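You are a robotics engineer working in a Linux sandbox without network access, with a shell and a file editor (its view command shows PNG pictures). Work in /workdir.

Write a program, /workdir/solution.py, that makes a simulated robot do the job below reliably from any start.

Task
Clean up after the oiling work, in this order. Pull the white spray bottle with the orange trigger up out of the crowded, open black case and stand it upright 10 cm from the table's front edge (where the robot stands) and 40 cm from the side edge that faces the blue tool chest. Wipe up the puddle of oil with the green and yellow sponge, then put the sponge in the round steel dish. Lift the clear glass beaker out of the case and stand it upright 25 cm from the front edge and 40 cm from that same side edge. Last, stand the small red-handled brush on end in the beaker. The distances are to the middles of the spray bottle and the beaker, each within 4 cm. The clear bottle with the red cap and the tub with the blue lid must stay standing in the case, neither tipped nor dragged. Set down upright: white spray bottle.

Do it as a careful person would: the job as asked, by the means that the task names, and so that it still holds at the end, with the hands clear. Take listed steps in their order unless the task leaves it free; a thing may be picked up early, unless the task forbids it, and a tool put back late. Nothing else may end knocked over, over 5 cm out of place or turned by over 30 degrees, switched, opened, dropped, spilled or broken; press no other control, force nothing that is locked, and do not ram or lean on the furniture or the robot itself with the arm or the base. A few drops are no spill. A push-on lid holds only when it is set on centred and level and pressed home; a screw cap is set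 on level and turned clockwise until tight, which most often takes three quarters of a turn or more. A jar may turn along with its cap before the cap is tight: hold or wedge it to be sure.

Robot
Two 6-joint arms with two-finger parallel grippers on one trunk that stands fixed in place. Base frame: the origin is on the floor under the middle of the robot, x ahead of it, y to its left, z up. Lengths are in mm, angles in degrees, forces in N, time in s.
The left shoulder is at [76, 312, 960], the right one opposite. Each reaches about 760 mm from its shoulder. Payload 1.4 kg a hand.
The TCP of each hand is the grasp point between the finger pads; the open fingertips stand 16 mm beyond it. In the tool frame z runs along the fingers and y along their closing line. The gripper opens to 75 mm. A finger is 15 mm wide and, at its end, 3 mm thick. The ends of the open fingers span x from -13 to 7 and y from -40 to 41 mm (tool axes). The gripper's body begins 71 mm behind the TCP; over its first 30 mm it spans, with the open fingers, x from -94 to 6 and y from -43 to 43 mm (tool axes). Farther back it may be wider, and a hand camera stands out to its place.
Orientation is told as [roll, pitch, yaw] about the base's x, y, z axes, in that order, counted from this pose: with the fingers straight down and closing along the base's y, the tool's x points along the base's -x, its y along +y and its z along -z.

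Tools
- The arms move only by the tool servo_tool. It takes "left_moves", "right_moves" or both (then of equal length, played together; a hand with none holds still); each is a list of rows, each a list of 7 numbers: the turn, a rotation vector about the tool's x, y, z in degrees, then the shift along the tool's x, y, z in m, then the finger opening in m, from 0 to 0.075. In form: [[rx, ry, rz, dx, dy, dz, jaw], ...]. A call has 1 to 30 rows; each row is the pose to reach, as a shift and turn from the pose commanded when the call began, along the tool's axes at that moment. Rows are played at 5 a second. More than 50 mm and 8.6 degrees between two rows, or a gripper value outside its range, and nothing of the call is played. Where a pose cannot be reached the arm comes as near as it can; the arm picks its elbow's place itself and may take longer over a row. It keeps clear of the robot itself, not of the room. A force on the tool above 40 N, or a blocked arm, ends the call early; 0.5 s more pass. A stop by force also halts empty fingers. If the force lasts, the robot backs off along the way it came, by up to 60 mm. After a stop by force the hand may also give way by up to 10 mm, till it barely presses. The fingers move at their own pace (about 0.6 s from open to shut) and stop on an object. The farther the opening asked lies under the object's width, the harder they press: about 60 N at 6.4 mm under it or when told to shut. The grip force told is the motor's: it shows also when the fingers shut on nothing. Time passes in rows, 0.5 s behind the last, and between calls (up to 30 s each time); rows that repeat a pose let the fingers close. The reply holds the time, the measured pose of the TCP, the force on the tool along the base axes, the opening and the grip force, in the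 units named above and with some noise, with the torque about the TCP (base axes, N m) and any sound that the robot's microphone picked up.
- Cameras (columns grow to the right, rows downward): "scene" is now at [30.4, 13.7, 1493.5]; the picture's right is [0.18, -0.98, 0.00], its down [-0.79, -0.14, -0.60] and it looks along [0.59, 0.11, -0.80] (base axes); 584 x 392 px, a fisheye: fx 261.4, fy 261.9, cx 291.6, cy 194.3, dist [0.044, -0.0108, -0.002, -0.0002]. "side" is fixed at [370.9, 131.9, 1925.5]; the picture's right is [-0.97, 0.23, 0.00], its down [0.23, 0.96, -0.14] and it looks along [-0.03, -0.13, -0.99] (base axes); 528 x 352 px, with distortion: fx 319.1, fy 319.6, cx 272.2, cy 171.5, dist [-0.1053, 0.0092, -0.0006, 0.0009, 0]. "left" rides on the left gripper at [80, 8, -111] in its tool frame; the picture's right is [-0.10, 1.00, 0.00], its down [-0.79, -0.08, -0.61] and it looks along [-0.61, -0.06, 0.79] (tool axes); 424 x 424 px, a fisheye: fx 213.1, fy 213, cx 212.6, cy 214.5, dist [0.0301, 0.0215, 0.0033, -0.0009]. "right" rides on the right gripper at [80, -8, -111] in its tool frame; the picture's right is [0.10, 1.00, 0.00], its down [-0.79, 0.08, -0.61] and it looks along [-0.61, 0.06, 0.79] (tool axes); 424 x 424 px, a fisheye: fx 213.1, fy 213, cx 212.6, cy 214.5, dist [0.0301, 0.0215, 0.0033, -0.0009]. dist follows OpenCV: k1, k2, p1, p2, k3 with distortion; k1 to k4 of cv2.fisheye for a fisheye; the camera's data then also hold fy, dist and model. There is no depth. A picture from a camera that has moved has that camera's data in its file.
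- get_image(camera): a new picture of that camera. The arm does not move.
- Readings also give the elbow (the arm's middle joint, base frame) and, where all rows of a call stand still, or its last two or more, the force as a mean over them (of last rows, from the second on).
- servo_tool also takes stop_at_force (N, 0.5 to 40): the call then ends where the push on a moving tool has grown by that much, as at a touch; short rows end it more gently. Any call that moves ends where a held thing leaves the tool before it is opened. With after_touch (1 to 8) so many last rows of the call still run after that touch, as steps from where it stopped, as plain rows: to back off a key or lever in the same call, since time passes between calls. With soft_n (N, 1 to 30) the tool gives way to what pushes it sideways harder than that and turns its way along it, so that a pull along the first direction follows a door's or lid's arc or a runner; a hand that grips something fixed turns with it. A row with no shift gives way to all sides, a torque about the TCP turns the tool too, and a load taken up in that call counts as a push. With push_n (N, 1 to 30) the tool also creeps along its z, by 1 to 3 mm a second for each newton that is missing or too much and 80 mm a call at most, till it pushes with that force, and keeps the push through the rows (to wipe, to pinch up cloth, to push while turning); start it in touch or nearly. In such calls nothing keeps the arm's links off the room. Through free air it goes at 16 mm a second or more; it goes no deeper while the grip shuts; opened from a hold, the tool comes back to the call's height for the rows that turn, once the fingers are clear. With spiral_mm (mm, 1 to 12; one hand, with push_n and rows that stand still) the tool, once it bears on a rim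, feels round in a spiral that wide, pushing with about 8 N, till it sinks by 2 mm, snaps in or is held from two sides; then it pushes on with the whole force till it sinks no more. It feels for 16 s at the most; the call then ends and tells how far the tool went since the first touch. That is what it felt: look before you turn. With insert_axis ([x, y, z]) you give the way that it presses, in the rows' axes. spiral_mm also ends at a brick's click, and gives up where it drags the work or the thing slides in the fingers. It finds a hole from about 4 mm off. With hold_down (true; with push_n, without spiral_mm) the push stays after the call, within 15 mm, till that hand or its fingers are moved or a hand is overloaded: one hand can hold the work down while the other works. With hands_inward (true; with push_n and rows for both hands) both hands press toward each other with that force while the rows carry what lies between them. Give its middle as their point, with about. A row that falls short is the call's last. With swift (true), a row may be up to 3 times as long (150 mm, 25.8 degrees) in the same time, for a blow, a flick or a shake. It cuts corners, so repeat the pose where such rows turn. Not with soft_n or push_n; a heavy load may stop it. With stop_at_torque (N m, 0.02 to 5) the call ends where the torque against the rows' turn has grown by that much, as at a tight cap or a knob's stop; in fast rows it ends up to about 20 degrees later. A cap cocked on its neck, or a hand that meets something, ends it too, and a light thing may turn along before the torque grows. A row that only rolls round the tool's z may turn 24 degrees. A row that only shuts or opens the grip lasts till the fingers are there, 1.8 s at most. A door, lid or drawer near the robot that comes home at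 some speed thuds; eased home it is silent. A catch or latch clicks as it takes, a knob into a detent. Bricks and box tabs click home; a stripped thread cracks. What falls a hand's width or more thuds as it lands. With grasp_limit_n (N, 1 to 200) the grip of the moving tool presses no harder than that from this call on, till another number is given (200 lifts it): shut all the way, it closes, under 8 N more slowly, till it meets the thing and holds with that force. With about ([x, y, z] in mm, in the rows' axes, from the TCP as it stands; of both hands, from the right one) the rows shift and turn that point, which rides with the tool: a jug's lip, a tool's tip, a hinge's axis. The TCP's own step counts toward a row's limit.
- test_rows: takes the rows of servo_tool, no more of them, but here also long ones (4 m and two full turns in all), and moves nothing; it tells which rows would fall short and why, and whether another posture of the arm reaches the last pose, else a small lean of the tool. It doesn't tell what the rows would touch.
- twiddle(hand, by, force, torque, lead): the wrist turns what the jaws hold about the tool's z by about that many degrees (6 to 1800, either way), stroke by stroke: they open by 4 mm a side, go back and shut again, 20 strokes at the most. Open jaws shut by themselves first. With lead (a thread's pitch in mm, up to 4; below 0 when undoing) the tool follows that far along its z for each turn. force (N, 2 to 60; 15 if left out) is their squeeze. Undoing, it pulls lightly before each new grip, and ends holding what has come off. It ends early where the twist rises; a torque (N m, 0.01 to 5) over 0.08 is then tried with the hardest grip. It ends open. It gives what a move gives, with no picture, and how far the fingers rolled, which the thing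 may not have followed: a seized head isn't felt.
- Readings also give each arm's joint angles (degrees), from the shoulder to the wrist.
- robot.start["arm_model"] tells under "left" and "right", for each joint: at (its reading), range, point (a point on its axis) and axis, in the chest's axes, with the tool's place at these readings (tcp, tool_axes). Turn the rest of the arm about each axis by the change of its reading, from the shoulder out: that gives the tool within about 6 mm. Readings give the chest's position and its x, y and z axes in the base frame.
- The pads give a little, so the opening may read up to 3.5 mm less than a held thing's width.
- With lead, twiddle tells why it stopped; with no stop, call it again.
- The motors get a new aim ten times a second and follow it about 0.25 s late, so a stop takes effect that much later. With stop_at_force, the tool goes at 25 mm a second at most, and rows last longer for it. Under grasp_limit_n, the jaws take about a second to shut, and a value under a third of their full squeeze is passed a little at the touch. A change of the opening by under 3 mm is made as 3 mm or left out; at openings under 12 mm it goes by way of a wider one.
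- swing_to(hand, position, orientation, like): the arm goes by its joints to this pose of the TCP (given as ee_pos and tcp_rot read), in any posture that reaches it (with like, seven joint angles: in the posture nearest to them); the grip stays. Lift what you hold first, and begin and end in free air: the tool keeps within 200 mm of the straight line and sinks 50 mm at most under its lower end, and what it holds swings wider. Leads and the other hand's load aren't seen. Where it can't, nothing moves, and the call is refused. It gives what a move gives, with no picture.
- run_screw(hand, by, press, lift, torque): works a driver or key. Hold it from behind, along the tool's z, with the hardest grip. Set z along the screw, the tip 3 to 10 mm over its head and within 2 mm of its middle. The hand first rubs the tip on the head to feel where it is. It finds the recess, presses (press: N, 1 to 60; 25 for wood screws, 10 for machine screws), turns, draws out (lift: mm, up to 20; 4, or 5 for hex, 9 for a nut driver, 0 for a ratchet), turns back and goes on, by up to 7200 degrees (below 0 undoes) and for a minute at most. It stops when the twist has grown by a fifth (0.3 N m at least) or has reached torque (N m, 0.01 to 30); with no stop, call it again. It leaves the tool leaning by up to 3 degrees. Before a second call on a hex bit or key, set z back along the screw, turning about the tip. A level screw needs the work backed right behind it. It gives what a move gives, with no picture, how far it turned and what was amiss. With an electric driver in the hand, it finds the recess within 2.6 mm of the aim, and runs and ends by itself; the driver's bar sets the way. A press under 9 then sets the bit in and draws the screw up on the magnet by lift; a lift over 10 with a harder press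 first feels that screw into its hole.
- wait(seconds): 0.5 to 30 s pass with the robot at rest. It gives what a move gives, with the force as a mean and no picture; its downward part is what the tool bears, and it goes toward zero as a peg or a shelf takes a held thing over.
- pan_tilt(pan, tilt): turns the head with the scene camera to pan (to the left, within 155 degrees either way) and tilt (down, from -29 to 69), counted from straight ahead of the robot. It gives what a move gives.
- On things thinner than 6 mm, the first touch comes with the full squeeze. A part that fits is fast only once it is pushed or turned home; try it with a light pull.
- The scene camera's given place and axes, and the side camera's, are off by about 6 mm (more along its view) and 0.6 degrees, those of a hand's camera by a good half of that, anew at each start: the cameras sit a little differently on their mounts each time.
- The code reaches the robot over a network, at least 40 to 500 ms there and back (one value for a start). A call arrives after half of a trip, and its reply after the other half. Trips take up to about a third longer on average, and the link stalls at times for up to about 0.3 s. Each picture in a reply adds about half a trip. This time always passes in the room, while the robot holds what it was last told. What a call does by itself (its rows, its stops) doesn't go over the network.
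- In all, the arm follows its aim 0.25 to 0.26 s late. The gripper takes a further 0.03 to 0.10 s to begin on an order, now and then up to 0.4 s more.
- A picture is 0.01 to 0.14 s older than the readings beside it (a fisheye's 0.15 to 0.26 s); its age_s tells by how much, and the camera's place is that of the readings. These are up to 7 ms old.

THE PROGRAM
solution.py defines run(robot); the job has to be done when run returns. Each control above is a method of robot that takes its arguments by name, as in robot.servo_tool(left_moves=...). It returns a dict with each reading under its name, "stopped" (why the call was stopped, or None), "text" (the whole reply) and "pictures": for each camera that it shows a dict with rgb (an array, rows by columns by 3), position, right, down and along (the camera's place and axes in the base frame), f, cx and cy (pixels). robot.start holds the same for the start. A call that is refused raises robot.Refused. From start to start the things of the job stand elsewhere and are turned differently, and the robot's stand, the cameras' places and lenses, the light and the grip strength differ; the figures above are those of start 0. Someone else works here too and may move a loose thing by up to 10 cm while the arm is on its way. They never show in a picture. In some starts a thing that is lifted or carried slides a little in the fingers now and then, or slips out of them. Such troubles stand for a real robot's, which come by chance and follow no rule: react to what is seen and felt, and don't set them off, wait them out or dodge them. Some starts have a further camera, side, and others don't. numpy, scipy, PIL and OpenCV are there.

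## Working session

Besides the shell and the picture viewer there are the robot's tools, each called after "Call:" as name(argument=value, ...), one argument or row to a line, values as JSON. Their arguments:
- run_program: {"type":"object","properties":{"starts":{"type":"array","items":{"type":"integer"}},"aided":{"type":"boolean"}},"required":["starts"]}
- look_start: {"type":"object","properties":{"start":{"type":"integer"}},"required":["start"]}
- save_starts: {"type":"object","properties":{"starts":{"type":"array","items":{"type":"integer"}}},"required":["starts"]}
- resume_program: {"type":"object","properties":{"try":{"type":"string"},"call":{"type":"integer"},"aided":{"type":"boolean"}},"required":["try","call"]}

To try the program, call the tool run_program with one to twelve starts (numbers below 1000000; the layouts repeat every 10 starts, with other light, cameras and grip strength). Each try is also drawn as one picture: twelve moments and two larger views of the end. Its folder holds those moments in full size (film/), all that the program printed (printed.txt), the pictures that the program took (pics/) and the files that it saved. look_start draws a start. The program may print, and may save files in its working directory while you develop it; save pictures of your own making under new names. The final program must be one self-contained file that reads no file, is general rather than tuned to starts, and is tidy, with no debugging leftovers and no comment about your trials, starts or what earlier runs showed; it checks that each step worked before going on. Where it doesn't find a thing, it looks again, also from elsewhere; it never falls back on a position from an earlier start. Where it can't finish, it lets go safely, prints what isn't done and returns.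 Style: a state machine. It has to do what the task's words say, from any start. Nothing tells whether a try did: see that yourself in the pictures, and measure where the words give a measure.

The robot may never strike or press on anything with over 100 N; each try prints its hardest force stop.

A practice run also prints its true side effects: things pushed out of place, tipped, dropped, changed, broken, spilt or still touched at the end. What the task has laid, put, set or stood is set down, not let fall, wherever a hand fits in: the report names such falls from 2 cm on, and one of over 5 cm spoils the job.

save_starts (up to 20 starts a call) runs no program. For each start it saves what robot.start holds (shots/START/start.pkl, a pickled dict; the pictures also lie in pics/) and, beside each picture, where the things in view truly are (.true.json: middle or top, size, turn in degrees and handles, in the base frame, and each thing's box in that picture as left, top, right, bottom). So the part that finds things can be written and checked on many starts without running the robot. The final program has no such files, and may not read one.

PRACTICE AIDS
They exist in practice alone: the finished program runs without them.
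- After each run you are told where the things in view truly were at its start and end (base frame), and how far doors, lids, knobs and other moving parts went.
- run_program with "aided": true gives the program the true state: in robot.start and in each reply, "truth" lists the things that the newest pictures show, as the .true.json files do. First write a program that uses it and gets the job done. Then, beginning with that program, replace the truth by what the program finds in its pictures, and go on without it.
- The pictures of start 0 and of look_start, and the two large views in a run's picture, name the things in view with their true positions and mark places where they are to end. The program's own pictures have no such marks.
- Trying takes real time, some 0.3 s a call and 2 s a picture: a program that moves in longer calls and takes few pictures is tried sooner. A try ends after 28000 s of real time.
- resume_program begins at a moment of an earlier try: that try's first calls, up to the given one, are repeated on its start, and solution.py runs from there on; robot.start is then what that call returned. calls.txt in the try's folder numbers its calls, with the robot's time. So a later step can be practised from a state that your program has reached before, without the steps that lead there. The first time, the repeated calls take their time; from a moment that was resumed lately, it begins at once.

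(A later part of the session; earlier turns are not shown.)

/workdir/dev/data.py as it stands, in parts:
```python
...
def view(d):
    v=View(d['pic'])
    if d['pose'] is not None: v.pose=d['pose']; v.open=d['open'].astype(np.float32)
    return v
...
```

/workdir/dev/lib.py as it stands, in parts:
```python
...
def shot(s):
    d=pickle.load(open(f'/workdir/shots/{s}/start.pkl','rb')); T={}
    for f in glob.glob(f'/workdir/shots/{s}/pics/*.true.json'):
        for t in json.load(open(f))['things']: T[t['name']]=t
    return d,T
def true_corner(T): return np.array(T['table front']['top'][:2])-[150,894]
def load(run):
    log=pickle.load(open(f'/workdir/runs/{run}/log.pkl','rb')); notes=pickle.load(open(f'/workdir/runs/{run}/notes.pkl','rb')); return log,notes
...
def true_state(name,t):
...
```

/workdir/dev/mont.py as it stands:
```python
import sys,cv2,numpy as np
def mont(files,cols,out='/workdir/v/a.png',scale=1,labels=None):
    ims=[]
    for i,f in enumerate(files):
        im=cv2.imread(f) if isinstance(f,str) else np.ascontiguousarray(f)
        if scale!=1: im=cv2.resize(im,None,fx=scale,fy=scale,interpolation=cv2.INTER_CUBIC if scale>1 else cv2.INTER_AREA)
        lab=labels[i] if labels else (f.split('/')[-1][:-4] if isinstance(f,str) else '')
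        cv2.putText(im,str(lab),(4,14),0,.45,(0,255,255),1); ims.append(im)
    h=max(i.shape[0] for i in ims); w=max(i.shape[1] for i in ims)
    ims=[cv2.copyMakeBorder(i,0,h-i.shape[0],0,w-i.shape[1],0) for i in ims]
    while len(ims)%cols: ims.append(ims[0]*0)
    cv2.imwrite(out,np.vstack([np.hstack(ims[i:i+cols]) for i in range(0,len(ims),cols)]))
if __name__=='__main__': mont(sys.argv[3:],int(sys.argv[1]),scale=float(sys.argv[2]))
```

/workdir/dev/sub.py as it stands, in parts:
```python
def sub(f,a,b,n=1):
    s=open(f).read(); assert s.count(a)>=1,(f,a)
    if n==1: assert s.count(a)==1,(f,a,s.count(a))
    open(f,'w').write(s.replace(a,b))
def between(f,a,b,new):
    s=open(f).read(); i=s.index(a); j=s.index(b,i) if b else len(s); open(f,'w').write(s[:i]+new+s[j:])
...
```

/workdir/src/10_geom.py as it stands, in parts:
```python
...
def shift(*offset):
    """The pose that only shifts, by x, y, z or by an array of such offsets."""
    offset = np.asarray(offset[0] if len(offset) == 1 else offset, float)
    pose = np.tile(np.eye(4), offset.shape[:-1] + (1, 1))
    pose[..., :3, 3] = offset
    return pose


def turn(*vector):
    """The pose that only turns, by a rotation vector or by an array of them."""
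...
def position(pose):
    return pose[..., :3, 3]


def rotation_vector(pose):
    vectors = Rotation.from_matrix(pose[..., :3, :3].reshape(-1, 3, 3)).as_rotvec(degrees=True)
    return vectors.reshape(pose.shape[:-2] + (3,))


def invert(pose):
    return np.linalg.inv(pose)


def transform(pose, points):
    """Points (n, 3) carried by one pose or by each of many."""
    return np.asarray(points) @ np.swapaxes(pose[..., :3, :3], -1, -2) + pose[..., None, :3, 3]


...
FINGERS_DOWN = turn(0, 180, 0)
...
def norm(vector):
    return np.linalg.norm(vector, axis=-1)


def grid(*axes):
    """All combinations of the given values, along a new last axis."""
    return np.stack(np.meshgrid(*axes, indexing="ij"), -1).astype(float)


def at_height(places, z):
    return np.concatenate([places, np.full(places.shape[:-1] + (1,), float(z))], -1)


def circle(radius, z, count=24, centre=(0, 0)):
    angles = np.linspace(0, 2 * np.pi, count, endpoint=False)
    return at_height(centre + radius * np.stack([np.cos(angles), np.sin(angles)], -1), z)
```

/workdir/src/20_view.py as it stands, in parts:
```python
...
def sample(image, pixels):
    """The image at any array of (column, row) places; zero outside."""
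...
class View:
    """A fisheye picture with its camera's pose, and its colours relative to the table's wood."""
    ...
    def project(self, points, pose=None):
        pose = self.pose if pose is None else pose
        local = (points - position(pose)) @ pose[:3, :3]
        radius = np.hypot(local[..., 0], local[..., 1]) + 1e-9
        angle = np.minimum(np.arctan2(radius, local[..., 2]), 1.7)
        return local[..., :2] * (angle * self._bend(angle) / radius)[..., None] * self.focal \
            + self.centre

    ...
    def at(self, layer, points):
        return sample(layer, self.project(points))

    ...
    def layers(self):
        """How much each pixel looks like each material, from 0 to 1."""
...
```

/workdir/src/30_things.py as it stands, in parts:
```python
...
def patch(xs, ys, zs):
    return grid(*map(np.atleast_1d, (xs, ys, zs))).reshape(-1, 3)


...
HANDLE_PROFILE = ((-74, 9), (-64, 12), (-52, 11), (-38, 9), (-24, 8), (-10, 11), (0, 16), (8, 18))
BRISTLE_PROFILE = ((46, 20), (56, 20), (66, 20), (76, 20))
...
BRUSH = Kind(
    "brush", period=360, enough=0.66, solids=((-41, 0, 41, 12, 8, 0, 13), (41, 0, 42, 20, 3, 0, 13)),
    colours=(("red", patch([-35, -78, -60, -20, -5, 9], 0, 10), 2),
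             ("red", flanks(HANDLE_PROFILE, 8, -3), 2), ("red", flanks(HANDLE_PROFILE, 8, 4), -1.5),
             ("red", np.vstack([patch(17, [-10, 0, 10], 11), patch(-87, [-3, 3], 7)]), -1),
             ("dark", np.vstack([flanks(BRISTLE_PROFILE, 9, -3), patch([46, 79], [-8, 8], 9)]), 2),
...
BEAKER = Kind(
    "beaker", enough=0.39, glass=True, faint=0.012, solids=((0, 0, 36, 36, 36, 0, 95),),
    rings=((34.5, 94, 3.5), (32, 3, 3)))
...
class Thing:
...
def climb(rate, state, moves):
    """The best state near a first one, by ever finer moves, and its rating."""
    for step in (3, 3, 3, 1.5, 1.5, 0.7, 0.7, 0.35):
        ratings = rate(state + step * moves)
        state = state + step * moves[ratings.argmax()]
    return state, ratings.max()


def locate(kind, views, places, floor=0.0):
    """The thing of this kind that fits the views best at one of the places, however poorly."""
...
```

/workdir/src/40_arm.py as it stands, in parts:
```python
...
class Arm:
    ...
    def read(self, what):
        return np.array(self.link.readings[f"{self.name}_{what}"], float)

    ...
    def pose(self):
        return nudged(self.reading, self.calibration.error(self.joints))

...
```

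```bash
cd /workdir && export OMP_NUM_THREADS=1 OPENBLAS_NUM_THREADS=1; cat dev/t_t.py; python3 dev/t_t.py '017_*'; cat dev/rel.py; python3 dev/rel.py '017_*'
```

```text
from lib import *
# brush foot against the beaker's axis, at the hover and at touch-down
for p in sorted(glob.glob('/workdir/runs/'+sys.argv[1])):
    run=os.path.basename(p); log,notes=load(run); o=[]; T={}; prev=None
    for i,(n,k,r) in enumerate(log):
        for t in r.get('truth') or []: T[t['name']]=t
        b,c=T.get('grease brush'),T.get('measuring beaker')
        if b and c and n=='servo_tool' and b['tilt']>60 and r['right_finger_force']>10 and 'handles' in b:
            a=np.array(b['centre'])-b['handles'][0]; foot=np.array(b['centre'])+82*a/norm(a)
            o.append((foot[2],foot[:2]-c['centre'][:2],b['tilt']))
    rim=[x for x in o if 825<x[0]<850]
    if rim: print(run,'at rim',rim[-1][1],rim[-1][2],'down',o[-1][1],o[-1][2])
017_start102 at rim [-2.7 -5.7] 90 down [-4.4 -5.7] 90
017_start106 at rim [ 2.7 -2.7] 90 down [3.7 1. ] 90
017_start46 at rim [ 5.4 -6.7] 90 down [ 3.7 -5.7] 90
017_start48 at rim [ 7.4 -9.7] 78 down [ 9.4 -9.7] 78
017_start49 at rim [ 3.7 -8.7] 90 down [ 5.7 -7.7] 90
017_start57 at rim [-3.8 -2.4] 78 down [-0.8 -1.4] 78
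017_start72 at rim [ 1.  -4.7] 90 down [ 1. -2.] 90
017_start81 at rim [-2. -2.] 91 down [2.7 1.7] 91
017_start89 at rim [ 2.4 10.5] 96 down [ 7.1 12.5] 97
017_start95 at rim [-5.  -3.7] 90 down [-1.3 -3.7] 91
from lib import *
import re
# true height of each load just before release, the hand's jump at grasps, slides between grasp and release
out={}
for p in sorted(glob.glob('/workdir/runs/'+sys.argv[1])):
    run=os.path.basename(p); log,notes=load(run); L=open(p+'/debug.txt').read().split('\n'); kind=None
    for l in L:
        w=l.split()
        if len(w)<2: continue
        i=int(w[0])
        if w[1]=='grip': kind={'spray':'degreaser bottle','sponge':'sponge','beaker':'measuring beaker','brush':'grease brush'}[w[2]]
        nums=[float(x) for x in re.findall(r'-?\d+\.?\d*',' '.join(w[2:]))] if w[1] in('down','settled','shut') else None
        if w[1]=='settled': st=nums
        if w[1]=='shut': out.setdefault((kind,'miss at grasp'),[]).append(round(norm(np.array(st[3:6])))); out.setdefault((kind,'jump at shut'),[]).append(round(norm(np.array(nums[3:6])-st[3:6])))
        if w[1]=='down':
            t=[t for t in log[i][2].get('truth') or [] if t['name']==kind]
            if t:
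                t=t[0]; z=t['foot_top_z'][0]-740 if 'foot_top_z' in t else t['centre'][2]-756
                out.setdefault((kind,'height/est'),[]).append('%d/%d'%(z,round(nums[6])))
                if t.get('tilt') is not None: out.setdefault((kind,'tilt'),[]).append(t['tilt'])
for k in sorted(out): print(k,*out[k][:45])
('degreaser bottle', 'height/est') 0/10 0/-1 0/0 0/0 0/-2 0/0 0/-2 0/0 0/1 0/2
('degreaser bottle', 'jump at shut') 0 0 1 1 2 0 1 0 0 2
('degreaser bottle', 'miss at grasp') 1 1 1 1 1 0 1 1 2 1
('degreaser bottle', 'tilt') 0 0 0 0 0 0 1 0 0 0
('grease brush', 'height/est') 0/-1 4/-5 0/-1 4/2 0/-1 4/1 3/1 0/-1 4/4 0/-2 3/6 0/-1 4/1 4/1 0/-3 4/0 0/-3 4/3
('grease brush', 'jump at shut') 1 1 2 1 0 1 3 3 2 2 1 0 1 0 1 2 0 3 1 0
('grease brush', 'miss at grasp') 1 1 2 1 3 1 1 2 1 1 1 1 1 1 0 1 1 1 2 1
('grease brush', 'tilt') 1 90 0 90 1 90 78 0 90 1 78 0 90 91 0 97 1 91
('measuring beaker', 'height/est') 0/-2 0/-2 0/-1 -1/-2 -1/1 -1/0 0/-3 -1/-3 0/0 -1/6
('measuring beaker', 'jump at shut') 1 2 1 0 1 0 2 2 1 2
('measuring beaker', 'miss at grasp') 1 1 1 1 1 1 1 1 2 1
('measuring beaker', 'tilt') 1 1 1 4 2 3 1 3 1 2
('sponge', 'height/est') 0/-4 14/6 0/-4 17/6 0/-4 0/-2 20/11 0/-7 17/4 0/-4 14/-1 0/-3 15/0 0/-1 0/-2 14/5 0/-4 15/3 0/-4 15/1 0/-4 14/-1
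('sponge', 'jump at shut') 2 1 2 4 0 2 1 1 2 3 1
('sponge', 'miss at grasp') 1 1 1 1 1 2 3 1 1 1 0
```

```bash
cd /workdir && export OMP_NUM_THREADS=1 OPENBLAS_NUM_THREADS=1; cat > dev/slide.py <<'E'
from lib import *
# changes of the load's place in the tool frame between calls
def reading(r,a): return shift(r[a+'_ee_pos'])@turn(Rotation.from_euler('xyz',r[a+'_tcp_rot'],degrees=True).as_rotvec(degrees=True))@FINGERS_DOWN
for p in sorted(glob.glob('/workdir/runs/'+sys.argv[1])):
    run=os.path.basename(p)
    try: log,notes=load(run)
    except Exception: continue
    last={}
    for i,(n,k,r) in enumerate(log):
        if n!='servo_tool': continue
        T={t['name']:t for t in r.get('truth') or []}
        for a,names in (('left',['degreaser bottle','measuring beaker']),('right',['sponge','grease brush'])):
            if r[a+'_finger_force']<5: last.pop(a,None); continue
            P=reading(r,a)
            for nm in names:
                if nm not in T: continue
                c=transform(invert(P),[T[nm]['centre']])[0]
                if norm(c)>130: continue
                ax=None
                if nm=='grease brush' and 'handles' in T[nm]:
                    ax=c-transform(invert(P),[T[nm]['handles'][0]])[0]; ax/=norm(ax)
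                if a in last and last[a][0]==nm:
                    d=c-last[a][1]
                    if norm(d)>4.5 and nm!='sponge' or norm(d)>12: print(run,i,nm,'z',round(T[nm]['centre'][2]),'moved',d,'at',c,'tilt',last[a][2],T[nm].get('tilt'),'rows',[len(v) for kk,v in k.items() if 'moves' in kk], 'gap',last[a][3],r[a+'_finger_gap'])
                last[a]=(nm,c,T[nm].get('tilt'),r[a+'_finger_gap'])
E
python3 dev/slide.py '01[137]_*'
```

```text
011_start2 29 degreaser bottle z 899 moved [ 4.6 -1.2  6. ] at [38.  -5.3 89.7] tilt 0 0 rows [15] gap 23.7 23.7
011_start2 182 grease brush z 981 moved [ 4.7 -5.1 12.6] at [-53.6  -3.1  30.6] tilt 0 78 rows [25] gap 22.1 22.1
011_start2 183 grease brush z 920 moved [-7.3 -1.1  3.4] at [-60.9  -4.2  34. ] tilt 78 83 rows [11] gap 22.1 22.1
011_start4 31 degreaser bottle z 909 moved [11.5  4.2 -0.9] at [47.  -5.1 85.6] tilt 0 1 rows [15] gap 23.7 23.7
011_start4 37 degreaser bottle z 856 moved [ 2.1 -1.   4.6] at [50.3 -6.  89.6] tilt 1 0 rows [3] gap 23.7 23.7
011_start4 145 measuring beaker z 850 moved [ 8.2 -3.7 -1. ] at [22.1 36.9 35.4] tilt 3 5 rows [20] gap 5.5 5.5
011_start5 31 degreaser bottle z 906 moved [-4.5  2.4  1.1] at [34.   5.2 85.4] tilt 0 1 rows [15] gap 23.7 23.7
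013_start40 33 degreaser bottle z 897 moved [5.7 0.7 0.9] at [26.1 -4.8 93.2] tilt 0 1 rows [18] gap 23.8 23.8
013_start40 193 grease brush z 863 moved [-1.   1.2  4.7] at [52.8 -4.7 17.9] tilt 0 46 rows [25] gap 22.1 22.1
013_start41 29 degreaser bottle z 902 moved [-8.5 -8.5  2.1] at [ 7.6 -3.1 88.7] tilt 1 1 rows [16] gap 23.9 23.9
013_start41 183 grease brush z 1032 moved [-13.1   4.6 -14.4] at [-58.3  -5.   27.6] tilt 0 77 rows [25] gap 22.1 22.1
013_start41 184 grease brush z 928 moved [ 0.5  7.8 -8.9] at [-57.8   2.8  18.7] tilt 77 89 rows [13] gap 22.1 22.1
013_start42 206 grease brush z 1022 moved [ 3.4 -5.3  6.7] at [-51.2  -6.   32.7] tilt 1 78 rows [25] gap 22.0 22.0
013_start42 207 grease brush z 921 moved [-9.2 -1.1  1.7] at [-60.4  -7.1  34.4] tilt 78 89 rows [11] gap 22.0 22.0
013_start43 241 grease brush z 955 moved [ 3.6 -5.5  1.4] at [49.  -7.8 24.2] tilt 0 80 rows [25] gap 22.0 22.0
013_start44 42 degreaser bottle z 897 moved [9.  5.  4.4] at [36.8 -5.4 94.5] tilt 0 1 rows [17] gap 23.9 23.9
013_start44 159 measuring beaker z 840 moved [6.6 3.1 4.6] at [24.5 36.3 36.4] tilt 3 4 rows [14] gap 5.7 5.2
013_start44 198 grease brush z 746 moved [16.7  0.1 15.2] at [-12.9 -18.5  68. ] tilt 0 0 rows [5] gap 21.1 0.0
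013_start44 227 grease brush z 794 moved [-13.5   2.2  -0.7] at [-50.6 -10.5  55.6] tilt 0 2 rows [19] gap 22.4 22.4
013_start44 294 grease brush z 1053 moved [15.4  9.8 -0.6] at [74.2 13.4 29.7] tilt 0 81 rows [25] gap 22.1 22.1
013_start44 295 grease brush z 931 moved [  2.3 -27.6  -8.2] at [ 76.5 -14.3  21.5] tilt 81 91 rows [25] gap 22.1 22.1
013_start45 193 grease brush z 793 moved [ -1.5 -11.3  10.8] at [-38.    0.1  32.6] tilt 1 1 rows [21] gap 19.4 19.4
013_start45 231 grease brush z 1083 moved [ 2.  14.5 -7.7] at [47.7  6.2 21.9] tilt 0 77 rows [25] gap 22.1 22.1
013_start45 232 grease brush z 942 moved [-17.7  -4.2   5.7] at [29.9  2.  27.6] tilt 77 91 rows [24] gap 22.1 22.1
013_start49 32 degreaser bottle z 896 moved [-16.1  -9.5   4. ] at [11.  -3.  85.2] tilt 0 1 rows [16] gap 23.7 23.7
013_start49 154 measuring beaker z 839 moved [-4.9 -5.2  2.3] at [-10.1  26.7  27.2] tilt 2 2 rows [17] gap 6.3 6.3
013_start49 195 grease brush z 973 moved [-2.4  5.2 -6.2] at [54.2  9.5 -3.4] tilt 0 71 rows [25] gap 22.2 22.2
013_start49 196 grease brush z 910 moved [-2.8  3.1  3.6] at [51.4 12.6  0.1] tilt 71 79 rows [17] gap 22.2 22.2
013_start49 219 grease brush z 921 moved [-2.  -4.  -2.8] at [49.   7.3 -2.8] tilt 81 80 rows [13] gap 22.2 22.2
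013_start49 227 grease brush z 941 moved [1.  3.5 3.9] at [50.3 11.8  1.4] tilt 80 82 rows [13] gap 22.2 22.2
013_start49 245 grease brush z 834 moved [ 5.9 -5.4  4.9] at [55.8  3.9  3.3] tilt 81 21 rows [25] gap 22.2 22.2
013_start7 215 grease brush z 793 moved [-3.6  6.5 -1.4] at [ 54.3   2.2 -26.2] tilt 0 2 rows [16] gap 22.1 22.1
013_start7 254 grease brush z 986 moved [11.9  5.7 -3.9] at [66.6  6.9 17.1] tilt 1 82 rows [25] gap 22.1 22.1
013_start7 255 grease brush z 918 moved [-6.1 -6.4  2.3] at [60.5  0.5 19.4] tilt 82 89 rows [14] gap 22.1 22.1
017_start102 29 degreaser bottle z 856 moved [ 2.5 -1.9  9.3] at [26.6 -5.8 94.2] tilt 0 2 rows [3] gap 23.7 23.7
017_start102 252 grease brush z 746 moved [ 31.9 -36.   92.6] at [-21.4 -35.9 117.5] tilt 0 0 rows [25] gap 22.2 0.0
017_start102 292 grease brush z 961 moved [-3.2 -8.   7.8] at [-43.5  -7.4  31.2] tilt 1 77 rows [25] gap 20.7 20.7
017_start48 211 grease brush z 972 moved [ 8.5 -1.4 -6.6] at [64.3 -5.6 -2.8] tilt 2 81 rows [25] gap 22.2 22.2
017_start48 212 grease brush z 947 moved [-3.8 -0.7  3.6] at [60.5 -6.3  0.8] tilt 81 77 rows [9] gap 22.2 22.2
017_start49 33 degreaser bottle z 903 moved [-16.6  -9.1   3.8] at [10.1 -2.8 86.8] tilt 0 2 rows [21] gap 23.7 23.7
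017_start49 159 measuring beaker z 839 moved [-4.  -5.3  2.1] at [-8.8 27.9 29.9] tilt 2 3 rows [18] gap 5.9 5.9
017_start49 233 grease brush z 896 moved [ 1.1  0.5 -4.6] at [45.5  5.4 12.9] tilt 0 63 rows [25] gap 22.2 22.2
017_start49 234 grease brush z 975 moved [-5.4  1.2 -0.1] at [40.1  6.7 12.8] tilt 63 91 rows [15] gap 22.2 22.2
017_start57 208 grease brush z 793 moved [-4.3  6.  -1.3] at [ 53.8   4.1 -25.4] tilt 1 1 rows [16] gap 22.1 22.1
017_start57 273 grease brush z 961 moved [13.9  2.7 -5.2] at [75.6  5.6  7.8] tilt 0 85 rows [25] gap 22.1 22.1
017_start57 274 grease brush z 939 moved [-4.3 -4.6  4.5] at [71.3  1.1 12.3] tilt 85 77 rows [8] gap 22.1 22.1
017_start72 275 grease brush z 969 moved [ 1.4 -5.1  8.1] at [-52.3  -5.5  34.5] tilt 0 80 rows [25] gap 22.1 22.1
017_start72 276 grease brush z 955 moved [-5.6 -0.7 -0.2] at [-57.9  -6.2  34.2] tilt 80 90 rows [8] gap 22.1 22.1
017_start81 35 degreaser bottle z 901 moved [-9.1 -8.9  1.8] at [ 4.5 -2.9 93.3] tilt 1 1 rows [17] gap 23.8 23.8
017_start81 200 grease brush z 985 moved [-13.3   5.8 -15.7] at [-60.3  -3.6  28.9] tilt 0 79 rows [25] gap 22.1 22.1
017_start81 201 grease brush z 958 moved [ 1.3  6.9 -7.8] at [-59.    3.3  21.1] tilt 79 90 rows [11] gap 22.1 22.1
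017_start89 38 degreaser bottle z 898 moved [-16.3  -8.5   3.3] at [ 5.6 -1.5 94.1] tilt 1 2 rows [17] gap 23.8 23.8
017_start89 268 grease brush z 750 moved [-3.5  0.3  5.7] at [39.5  7.3 33.8] tilt 1 6 rows [3] gap 22.0 22.0
017_start95 32 degreaser bottle z 910 moved [-3.9  2.2  1.2] at [34.2  4.8 83.9] tilt 1 2 rows [16] gap 24.0 24.0
017_start95 198 grease brush z 798 moved [-2.8 -9.5  9.7] at [-40.6   1.9  32.4] tilt 1 1 rows [21] gap 19.7 19.7
017_start95 240 grease brush z 983 moved [-0.5 10.8 -2.9] at [46.5  3.  27.9] tilt 0 68 rows [25] gap 22.1 22.1
017_start95 241 grease brush z 965 moved [-16.1  -0.3   1.8] at [30.3  2.7 29.7] tilt 68 90 rows [19] gap 22.1 22.1
```

```bash
cd /workdir && export OMP_NUM_THREADS=1 OPENBLAS_NUM_THREADS=1; cat > dev/t_o.py <<'E'
from lib import *
ims=[];labs=[]
for p in sorted(glob.glob('/workdir/runs/'+sys.argv[1])):
    run=os.path.basename(p); log,notes=load(run)
    for i,(n,k,r) in enumerate(log):
        if n=='get_image' and k['camera']=='left' and r['right_finger_force']>10:
            ims.append(r['pictures']['left']['rgb'][...,::-1].copy()); labs.append(f'{run[9:]} {i}')
mont(ims[:12],4,scale=.8,labels=labs)
E
python3 dev/t_o.py '017_*' && echo ok
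```

```text
Traceback (most recent call last):
  File "/workdir/dev/t_o.py", line 6, in <module>
    if n=='get_image' and k['camera']=='left' and r['right_finger_force']>10:
                                                  ~^^^^^^^^^^^^^^^^^^^^^^
KeyError: 'right_finger_force'
```

View /workdir/v/a.png

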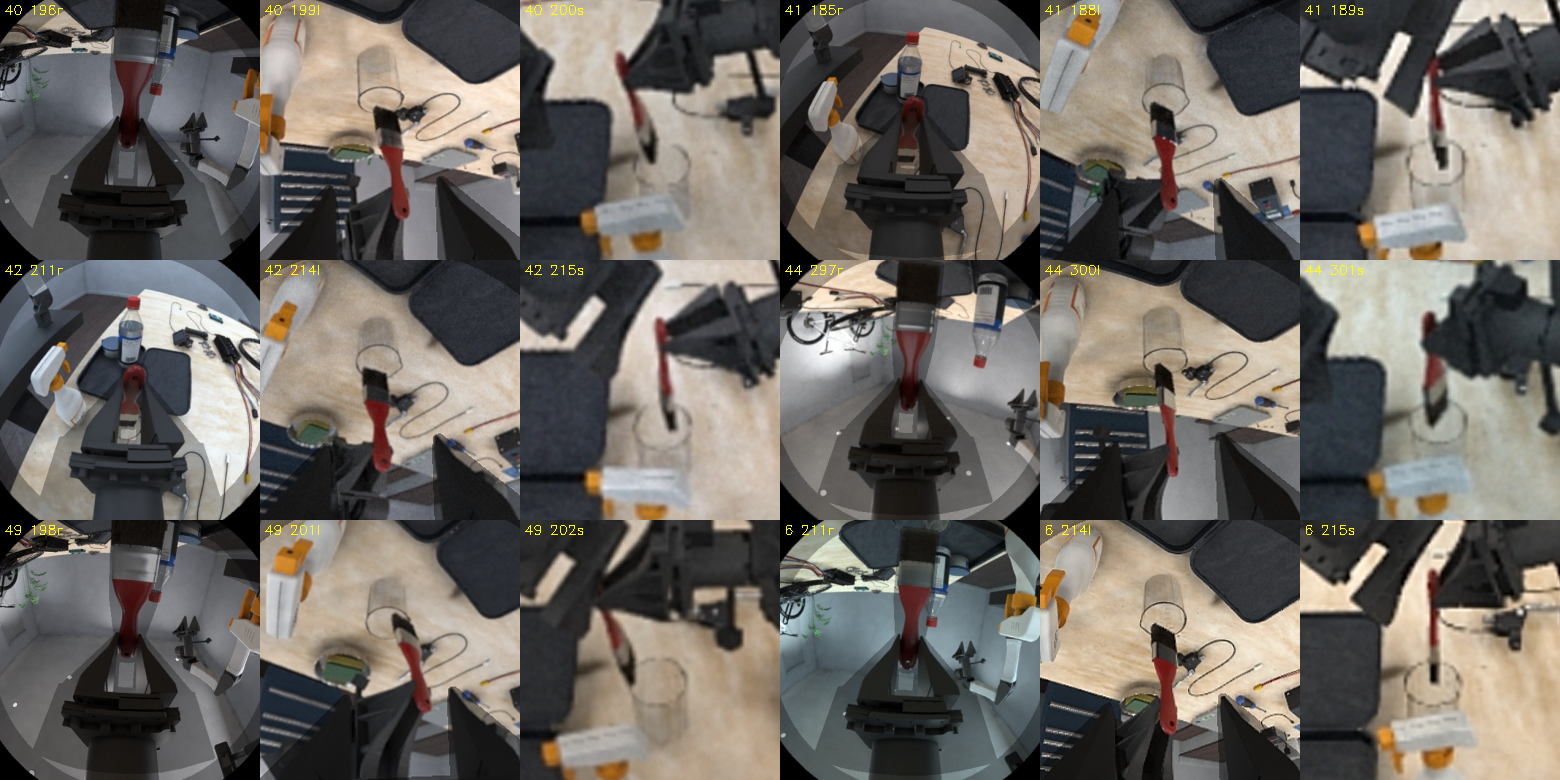

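```bash
cd /workdir && export OMP_NUM_THREADS=1 OPENBLAS_NUM_THREADS=1; cat dev/sub.py; cat > dev/edit1.py <<'E'
from sub import *
open(T,'a').write('''


def handle_cue(view, poses):
    """How well the red in a view fits the brush's handle at each pose, seen from any side."""
    lengths, halves = np.array(HANDLE_PROFILE, float).T
    spine = transform(poses, patch(lengths, 0, 6.5))
    across = np.cross(poses[:, None, :3, 0], spine - position(view.pose))
    across /= norm(across)[..., None]
    wide, thick = np.moveaxis((across @ poses[:, :3, 1:3]), -1, 0)
    widths = np.hypot(halves * wide, 6.5 * thick)[..., None]

    def red(points):
        return view.at(view.layers["red"], points).reshape(len(poses), -1).mean(1)

    def red_flanks(margin):
        return red(spine + np.array([-1, 1])[:, None, None, None] * (widths + margin) * across)

    ends = red(transform(poses, patch([-79, 10], 0, 6.5))) - red(transform(poses, patch([-86, 17], 0, 6.5)))
    return 0.8 * (red_flanks(-2.5) - red_flanks(2.5)) + 0.2 * ends
''')
E
echo
```

```text
def sub(f,a,b,n=1):
    s=open(f).read(); assert s.count(a)>=1,(f,a)
    if n==1: assert s.count(a)==1,(f,a,s.count(a))
    open(f,'w').write(s.replace(a,b))
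def between(f,a,b,new):
    s=open(f).read(); i=s.index(a); j=s.index(b,i) if b else len(s); open(f,'w').write(s[:i]+new+s[j:])
H='src/00_head.py'; G='src/10_geom.py'; V='src/20_view.py'; T='src/30_things.py'; A='src/40_arm.py'; P='src/50_plan.py'; B='src/55_bench.py'; J='src/60_job.py'; M='src/70_machine.py'
```

```bash
cd /workdir && export OMP_NUM_THREADS=1 OPENBLAS_NUM_THREADS=1; cat > dev/edit1.py <<'E'
from sub import *
open(T,'a').write('''


def handle_cue(view, poses):
    """How well the red in a view fits the brush's handle at each pose, seen from any side."""
    lengths, halves = np.array(HANDLE_PROFILE, float).T
    spine = transform(poses, patch(lengths, 0, 6.5))
    across = np.cross(poses[:, None, :3, 0], spine - position(view.pose))
    across /= norm(across)[..., None]
    wide, thick = np.moveaxis(across @ poses[:, :3, 1:3], -1, 0)
    widths = np.hypot(halves * wide, 6.5 * thick)[..., None]

    def red(points):
        return view.at(view.layers["red"], points).mean(1)

    def red_flanks(margin):
        return red(np.hstack([spine + side * (widths + margin) * across for side in (-1, 1)]))

    inner, outer = (transform(poses, patch(xs, 0, 6.5)) for xs in ([-79, 10], [-86, 17]))
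    return 0.8 * (red_flanks(-2.5) - red_flanks(2.5)) + 0.2 * (red(inner) - red(outer))


def locate_held_brush(views, expected):
    """The brush near the pose in which a hand is thought to hold it."""
    def poses_of(states):
        turns = np.pad(states[..., 3:], [(0, 0)] * (states.ndim - 1) + [(1, 0)])
        return expected @ shift(states[..., :3] - [54, 0, 0]) @ turn(turns) @ shift(54, 0, 0)

    def rate(states):
        fit = np.mean([handle_cue(view, poses_of(states)) for view in views], 0)
        return fit - 0.02 * ((states / [12, 12, 12, 8, 3]) ** 2).sum(1)

    steps = np.arange(-20, 21, 4)
    states = grid([0, -8, 8], steps, steps, steps, [0]).reshape(-1, 5)
    moves = grid(*[[0, -1, 1]] * 5).reshape(-1, 5)
    state, score = climb(rate, states[rate(states).argmax()], moves)
    return Thing(BRUSH, poses_of(state), score)
''')
E
python3 dev/edit1.py; cat > dev/t_b.py <<'E'
from lib import *
rng=np.random.default_rng(1); ims=[]
for p in sorted(glob.glob('/workdir/runs/'+sys.argv[1])):
    run=os.path.basename(p)
    try: log,notes=load(run)
    except Exception: continue
    N={(i,k):v for i,k,v in notes}; corner=[v['corner'] for i,k,v in notes if k=='table']
    if not corner: continue
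    corner=corner[-1]; T={}
    for i,(n,k,r) in enumerate(log):
        for t in r.get('truth') or []: T[t['name']]=t
        v=N.get((i,'view'))
        if v and v['load']=='brush' and T['grease brush']['tilt']>60:
            later=[j for j in range(i+1,min(i+12,len(log))) if log[j][0]=='get_image']
            views=[]
            for j in later:
                cam=log[j][1]['camera']
                if cam=='right': break
                w=View(log[j][2]['pictures'][cam]); w.name=cam
                if (j,'view') in N: w.pose=N[j,'view']['pose']; w.open=N[j,'view']['open'].astype(np.float32)
                views.append(w)
                for t in log[j][2].get('truth') or []: T[t['name']]=t
            if not views: continue
            b=T['grease brush']; c=true_corner(T)
            def own(p): return transform(corner,[[p[0]-c[0],p[1]-c[1],p[2]-740]])[0]
            a=own(b['centre'])-own(b['handles'][0]); a/=norm(a)
            y=v['tool'][:3,1].copy(); y-=a*(a@y); y/=norm(y)
            P=np.eye(4); P[:3,:3]=np.stack([a,y,np.cross(a,y)],1); P[:3,3]=own(b['centre']); P=P@shift(0,0,-6.5)
            out=[]
            for trial in range(3):
                E=P@shift(rng.normal(size=3)*5-[54,0,0])@turn(rng.normal(size=3)*[2,5,2])@shift(54,0,0)
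                t0=time.time(); f=locate_held_brush(views,E); dt=time.time()-t0
                F=[[83,0,6.5]]
                out.append(f'{f.score:.2f} {transform(invert(P)@E,F)[0]-F[0]}->{transform(invert(P)@f.pose,F)[0]-F[0]} r{rotation_vector(invert(P)@f.pose)[1:]}')
            print(run,i,''.join(w.name[0] for w in views),[round(float(handle_cue(w,f.pose[None])[0]),2) for w in views],' | '.join(out[:2]),round(dt,1))
E
python3 dev/t_b.py '01[13]_*'
```

```text
013_start40 196 ls [0.9, 0.38] 0.61 [ 1.8  6.3 -9.2]->[ 2.7  1.6 -4. ] r[-1.3 -0.1] | 0.61 [-2.7  5.5  1.5]->[-1.4  8.2  6.2] r[-4.3  1.5] 0.0
013_start41 185 ls [0.78, 0.5] 0.61 [ -4.1   3.5 -15.5]->[ -2.8   2.7 -11.3] r[5.3 0.9] | 0.59 [-13.5  -8.3  -3.4]->[ -4.5  -2.1 -11.1] r[ 5.4 -1.9] 0.0
013_start42 211 ls [0.9, 0.36] 0.55 [ -4.1 -11.5  15.4]->[7.2 0.2 8.7] r[0.8 0.5] | 0.61 [-0.4 -7.2 -0.9]->[-0.8 -4.8 -6. ] r[ 5.6 -0.3] 0.0
013_start43 244 ls [0.87, 0.5] 0.67 [ 2.9 -6.8 19.4]->[-5.4  0.7 12.5] r[-4.2  1. ] | 0.66 [ 0.3 -0.7 -7.3]->[-5.3  0.7 12.4] r[-4.3  1. ] 0.0
013_start44 297 ls [0.78, 0.39] 0.55 [-4.5 -3.6  5.3]->[-0.7 -7.5  0.2] r[-0.7 -1.4] | 0.55 [-3.  -8.  23.2]->[-0.8 -7.   0.9] r[-1.  -1.2] 0.0
013_start45 236 ls [0.76, 0.35] 0.50 [  4.   -9.5 -13. ]->[-8.3 -9.1  7.1] r[-0.2 -3. ] | 0.53 [-1.3  4.2  0.7]->[-6.2  0.9  7.9] r[-0.4  1.4] 0.1
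013_start49 198 ls [0.69, 0.22] 0.48 [ 8.6  3.5 -1.1]->[0.3 3.5 9.1] r[-6.1  3.2] | 0.49 [-1.   3.   8.8]->[-0.2  3.3  9.3] r[-6.   2.8] 0.0
013_start49 205 ls [0.77, 0.14] 0.46 [-6.5  5.6 -0.1]->[-1.2  3.6  8.3] r[-5.4  2.9] | 0.44 [-2.3 -2.9  3. ]->[-1.9 -2.2  9.2] r[-5.6  0.1] 0.0
013_start49 213 ls [0.8, 0.13] 0.42 [ 2.6 -7.7 -4.6]->[-3.9 -7.5  2. ] r[-1.9 -1.5] | 0.47 [ 3.6  5.1 -0.7]->[-2.4  7.  12.8] r[-7.1  4.8] 0.0
013_start49 221 ls [0.48, 0.51] 0.45 [ -4.1   2.3 -20. ]->[-1.4  2.7 -6.2] r[2.5 1.5] | 0.48 [-3.   0.2 -0. ]->[ 0.3  3.7 -3.9] r[1.3 1.5] 0.0
013_start49 229 ls [0.77, 0.18] 0.46 [  2.4  -4.8 -15.5]->[-3.6 -6.9 -1.7] r[-0.1 -1.4] | 0.47 [-4.4  6.2 -2.3]->[-0.9  4.1 10.2] r[-5.6  3.7] 0.0
013_start49 240 ls [0.78, 0.4] 0.57 [ 1.5 -4.5 21.9]->[-4.5  2.9  8.2] r[-3.6  0.8] | 0.59 [-4.4 -2.3  5.2]->[-4.1  0.5  6.9] r[-3.4 -0.1] 0.1
013_start7 258 ls [0.9, 0.3] 0.62 [-2.4  2.5  1.8]->[-2.1  4.9 11.9] r[-4.3  1.2] | 0.61 [-3.2  2.  11.7]->[-2.   5.4 12. ] r[-4.5  1.4] 0.1
```

```bash
cd /workdir && export OMP_NUM_THREADS=1 OPENBLAS_NUM_THREADS=1; cat > /tmp/a.py <<'E'
import sys; sys.path.insert(0,'/workdir/dev')
from lib import *
d,T=shot(3); print(T['grease brush'])
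log,notes=load('013_start43')
for t in log[244][2]['truth']:
    if t['name']=='grease brush': print(t)
E
python3 /tmp/a.py
```

```text
{'name': 'grease brush', 'centre': [507.0, -74.0, 746.0], 'size': [165.0, 38.0, 12.0], 'yaw': 158.0, 'tilt': 0, 'foot_top_z': [740.0, 753.0], 'handles': [[552.0, -92.0, 746.0]], 'box': [36, 206, 55, 247]}
{'name': 'grease brush', 'centre': [496.0, 31.0, 934.0], 'size': [165.0, 38.0, 12.0], 'yaw': -54.0, 'tilt': 90, 'foot_top_z': [851.0, 1016.0], 'handles': [[496.0, 31.0, 982.0]]}
```

```bash
cd /workdir && export OMP_NUM_THREADS=1 OPENBLAS_NUM_THREADS=1; python3 - <<'E'
s=open('dev/t_b.py').read()
s=s.replace("            print(run,i,","""            for w in views:
                if w.name=='scene':
                    c0=w.project(position(P)); px=c0+grid(np.arange(-36,36,.25),np.arange(-20,20,.25))[...,::-1]
                    for im in (sample(w.rgb,px)[...,::-1],np.dstack([sample(w.layers['red'],px)*255]*3)):
                        im=im.astype(np.uint8).copy()
                        for Q,col in ((P,(0,255,0)),(f.pose,(255,255,0))):
                            for q in w.project(transform(Q,patch(np.linspace(-82,83,8),0,6.5))): cv2.circle(im,tuple(((q-c0+[20,36])*4).astype(int)),1,col,-1)
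                        ims.append(im)
            print(run,i,""")
s+="mont(ims[:30],10,labels=['']*30)\n"
open('dev/t_b.py','w').write(s)
E
python3 dev/t_b.py '01[13]_*' >/dev/null && echo ok
```

```text
ok
```

View /workdir/v/a.png

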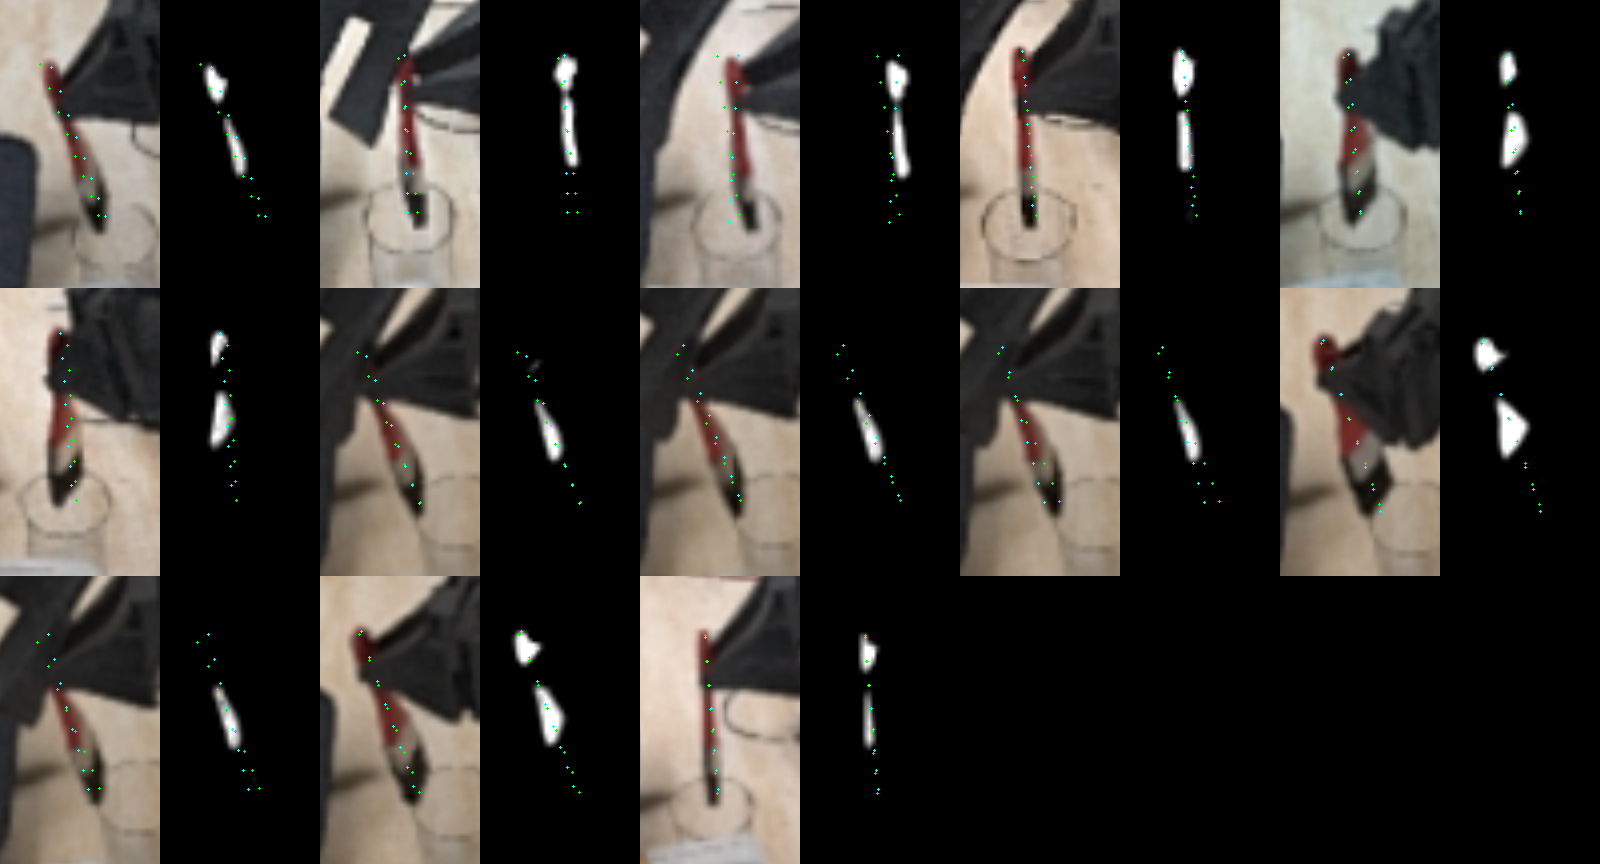

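```bash
cd /workdir && export OMP_NUM_THREADS=1 OPENBLAS_NUM_THREADS=1; cat > dev/edit1.py <<'E'
from sub import *
between(T,'def handle_cue',None,'''def outline_cue(view, poses, layer, profile, half_thickness):
    """How well a layer fills a flat part of the brush at each pose, seen from any side."""
    lengths, halves = np.array(profile, float).T
    spine = transform(poses, patch(lengths, 0, 6.5))
    across = np.cross(poses[:, None, :3, 0], spine - position(view.pose))
    across /= norm(across)[..., None]
    wide, thick = np.moveaxis(across @ poses[:, :3, 1:3], -1, 0)
    widths = np.hypot(halves * wide, half_thickness * thick)[..., None]
    inner, outer = (np.hstack([spine + side * (widths + margin) * across for side in (-1, 1)])
                    for margin in (-3, 3))
    return (view.at(view.layers[layer], inner) - view.at(view.layers[layer], outer)).mean(1)


def locate_held_brush(views, expected):
    """The brush near the pose in which a hand is thought to hold it by the handle."""
    def poses_of(states):
        turns = np.insert(states[..., 3:], 0, 0, -1)
        return expected @ shift(states[..., :3] - [54, 0, 0]) @ turn(turns) @ shift(54, 0, 0)

    def rate(states):
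        poses = poses_of(states)
        fit = np.mean([outline_cue(view, poses, *part) for view in views
                       for part in (("red", HANDLE_PROFILE, 4.5), ("dark", BRISTLE_PROFILE, 5.5))], 0)
        return fit - 0.02 * ((states / [6, 12, 12, 8, 3]) ** 2).sum(1)

    steps = np.arange(-20, 21, 4)
    states = grid([0], steps, steps, steps, [0]).reshape(-1, 5)
    moves = grid(*[[0, -1, 1]] * 5).reshape(-1, 5)
    state, score = climb(rate, states[rate(states).argmax()], moves)
    return Thing(BRUSH, poses_of(state), score)
''')
sub('dev/t_b.py',"[round(float(handle_cue(w,f.pose[None])[0]),2) for w in views]","[round(float(outline_cue(w,f.pose[None],*q)[0]),2) for w in views for q in (('red', HANDLE_PROFILE, 4.5), ('dark', BRISTLE_PROFILE, 5.5))]")
sub('dev/t_b.py',"            a=own(b['centre'])","""            bk=true_state('measuring beaker',T['measuring beaker']); bk=own([bk[0],bk[1],740])
            found=locate(BEAKER,[w for w in views if w.name=='left'],bk[:2]+grid(*[np.arange(-20,21,4)]*2).reshape(-1,2))
            off=at_height(found.place-bk[:2],0); own0=own; own=lambda p: own0(p)+off
            a=own(b['centre'])""")
E
python3 dev/edit1.py; python3 dev/t_b.py '01[13]_*'
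```

```text
013_start40 196 ls [0.96, 0.64, 0.52, 0.51] 0.67 [ 1.8  6.3 -9.2]->[2.8 0.2 5.9] r[-1.8  0.7] | 0.67 [-2.7  5.5  1.5]->[2.7 0.3 5.7] r[-1.7  0.7] 0.0
013_start41 185 ls [0.69, 0.67, 0.8, 0.78] 0.72 [ -4.1   3.5 -15.5]->[ 0.3  2.1 -2.3] r[ 1.5 -0.6] | 0.66 [-13.5  -8.3  -3.4]->[-6.   2.  -2.2] r[ 1.1 -0.4] 0.0
013_start42 211 ls [0.91, 0.75, 0.67, 0.53] 0.68 [ -4.1 -11.5  15.4]->[-1.2  5.7 -1.1] r[0.7 1.3] | 0.71 [-0.4 -7.2 -0.9]->[ 1.8  3.8 -1.6] r[ 1.2 -0.2] 0.0
013_start43 244 ls [0.93, 0.75, 0.76, 0.59] 0.73 [ 2.9 -6.8 19.4]->[5.  2.4 2.2] r[-1.9  0.9] | 0.73 [ 0.3 -0.7 -7.3]->[-1.9  3.   1.6] r[-1.5  0.6] 0.0
013_start44 297 ls [0.84, 0.65, 0.51, 0.67] 0.62 [-4.5 -3.6  5.3]->[-5.4  0.1  5.7] r[-1.  -0.3] | 0.61 [-3.  -8.  23.2]->[-3.9  0.9  5.4] r[-1.3  1. ] 0.0
013_start45 236 ls [0.87, 0.76, 0.39, 0.67] 0.61 [  4.   -9.5 -13. ]->[2.1 5.8 4.1] r[-0.2  0. ] | 0.65 [-1.3  4.2  0.7]->[-0.4  7.8  5.1] r[-1.1  1.7] 0.0
013_start49 198 ls [0.77, 0.71, 0.38, 0.54] 0.60 [ 8.6  3.5 -1.1]->[8.4 3.7 5.1] r[-1.   1.4] | 0.61 [-1.   3.   8.8]->[-0.9  2.8  5.2] r[-1.5  0.7] 0.0
013_start49 205 ls [0.83, 0.59, 0.31, 0.62] 0.60 [-6.5  5.6 -0.1]->[-5.4  3.3  3.5] r[-1.4  2.2] | 0.60 [-2.3 -2.9  3. ]->[-3.3  2.4  3.3] r[-0.1 -0.2] 0.0
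013_start49 213 ls [0.8, 0.72, 0.31, 0.69] 0.60 [ 2.6 -7.7 -4.6]->[2.9 2.1 3.5] r[ 0.3 -0.1] | 0.63 [ 3.6  5.1 -0.7]->[6.4 5.  5.9] r[-2.   2.9] 0.0
013_start49 221 ls [0.86, 0.51, 0.5, 0.8] 0.62 [ -4.1   2.3 -20. ]->[-1.4  5.1  1.6] r[0.7 1.5] | 0.67 [-3.   0.2 -0. ]->[1.1 4.  2.5] r[-0.2  0.7] 0.0
013_start49 229 ls [0.8, 0.68, 0.36, 0.64] 0.49 [  2.4  -4.8 -15.5]->[5.8 0.9 1.4] r[ 0.3 -0.5] | 0.58 [-4.4  6.2 -2.3]->[0.4 3.7 3.3] r[-1.5  2.1] 0.0
013_start49 240 ls [0.84, 0.72, 0.54, 0.7] 0.61 [ 1.5 -4.5 21.9]->[4.3 4.5 3.8] r[-0.2  1.7] | 0.62 [-4.4 -2.3  5.2]->[-6.5  1.4  6.3] r[-1.7  0.2] 0.0
013_start7 258 ls [0.97, 0.89, 0.51, 0.46] 0.71 [-2.4  2.5  1.8]->[-0.4  1.6  7.5] r[-1.8  1.1] | 0.71 [-3.2  2.  11.7]->[-0.8  1.7  8. ] r[-2.  1.] 0.0
```

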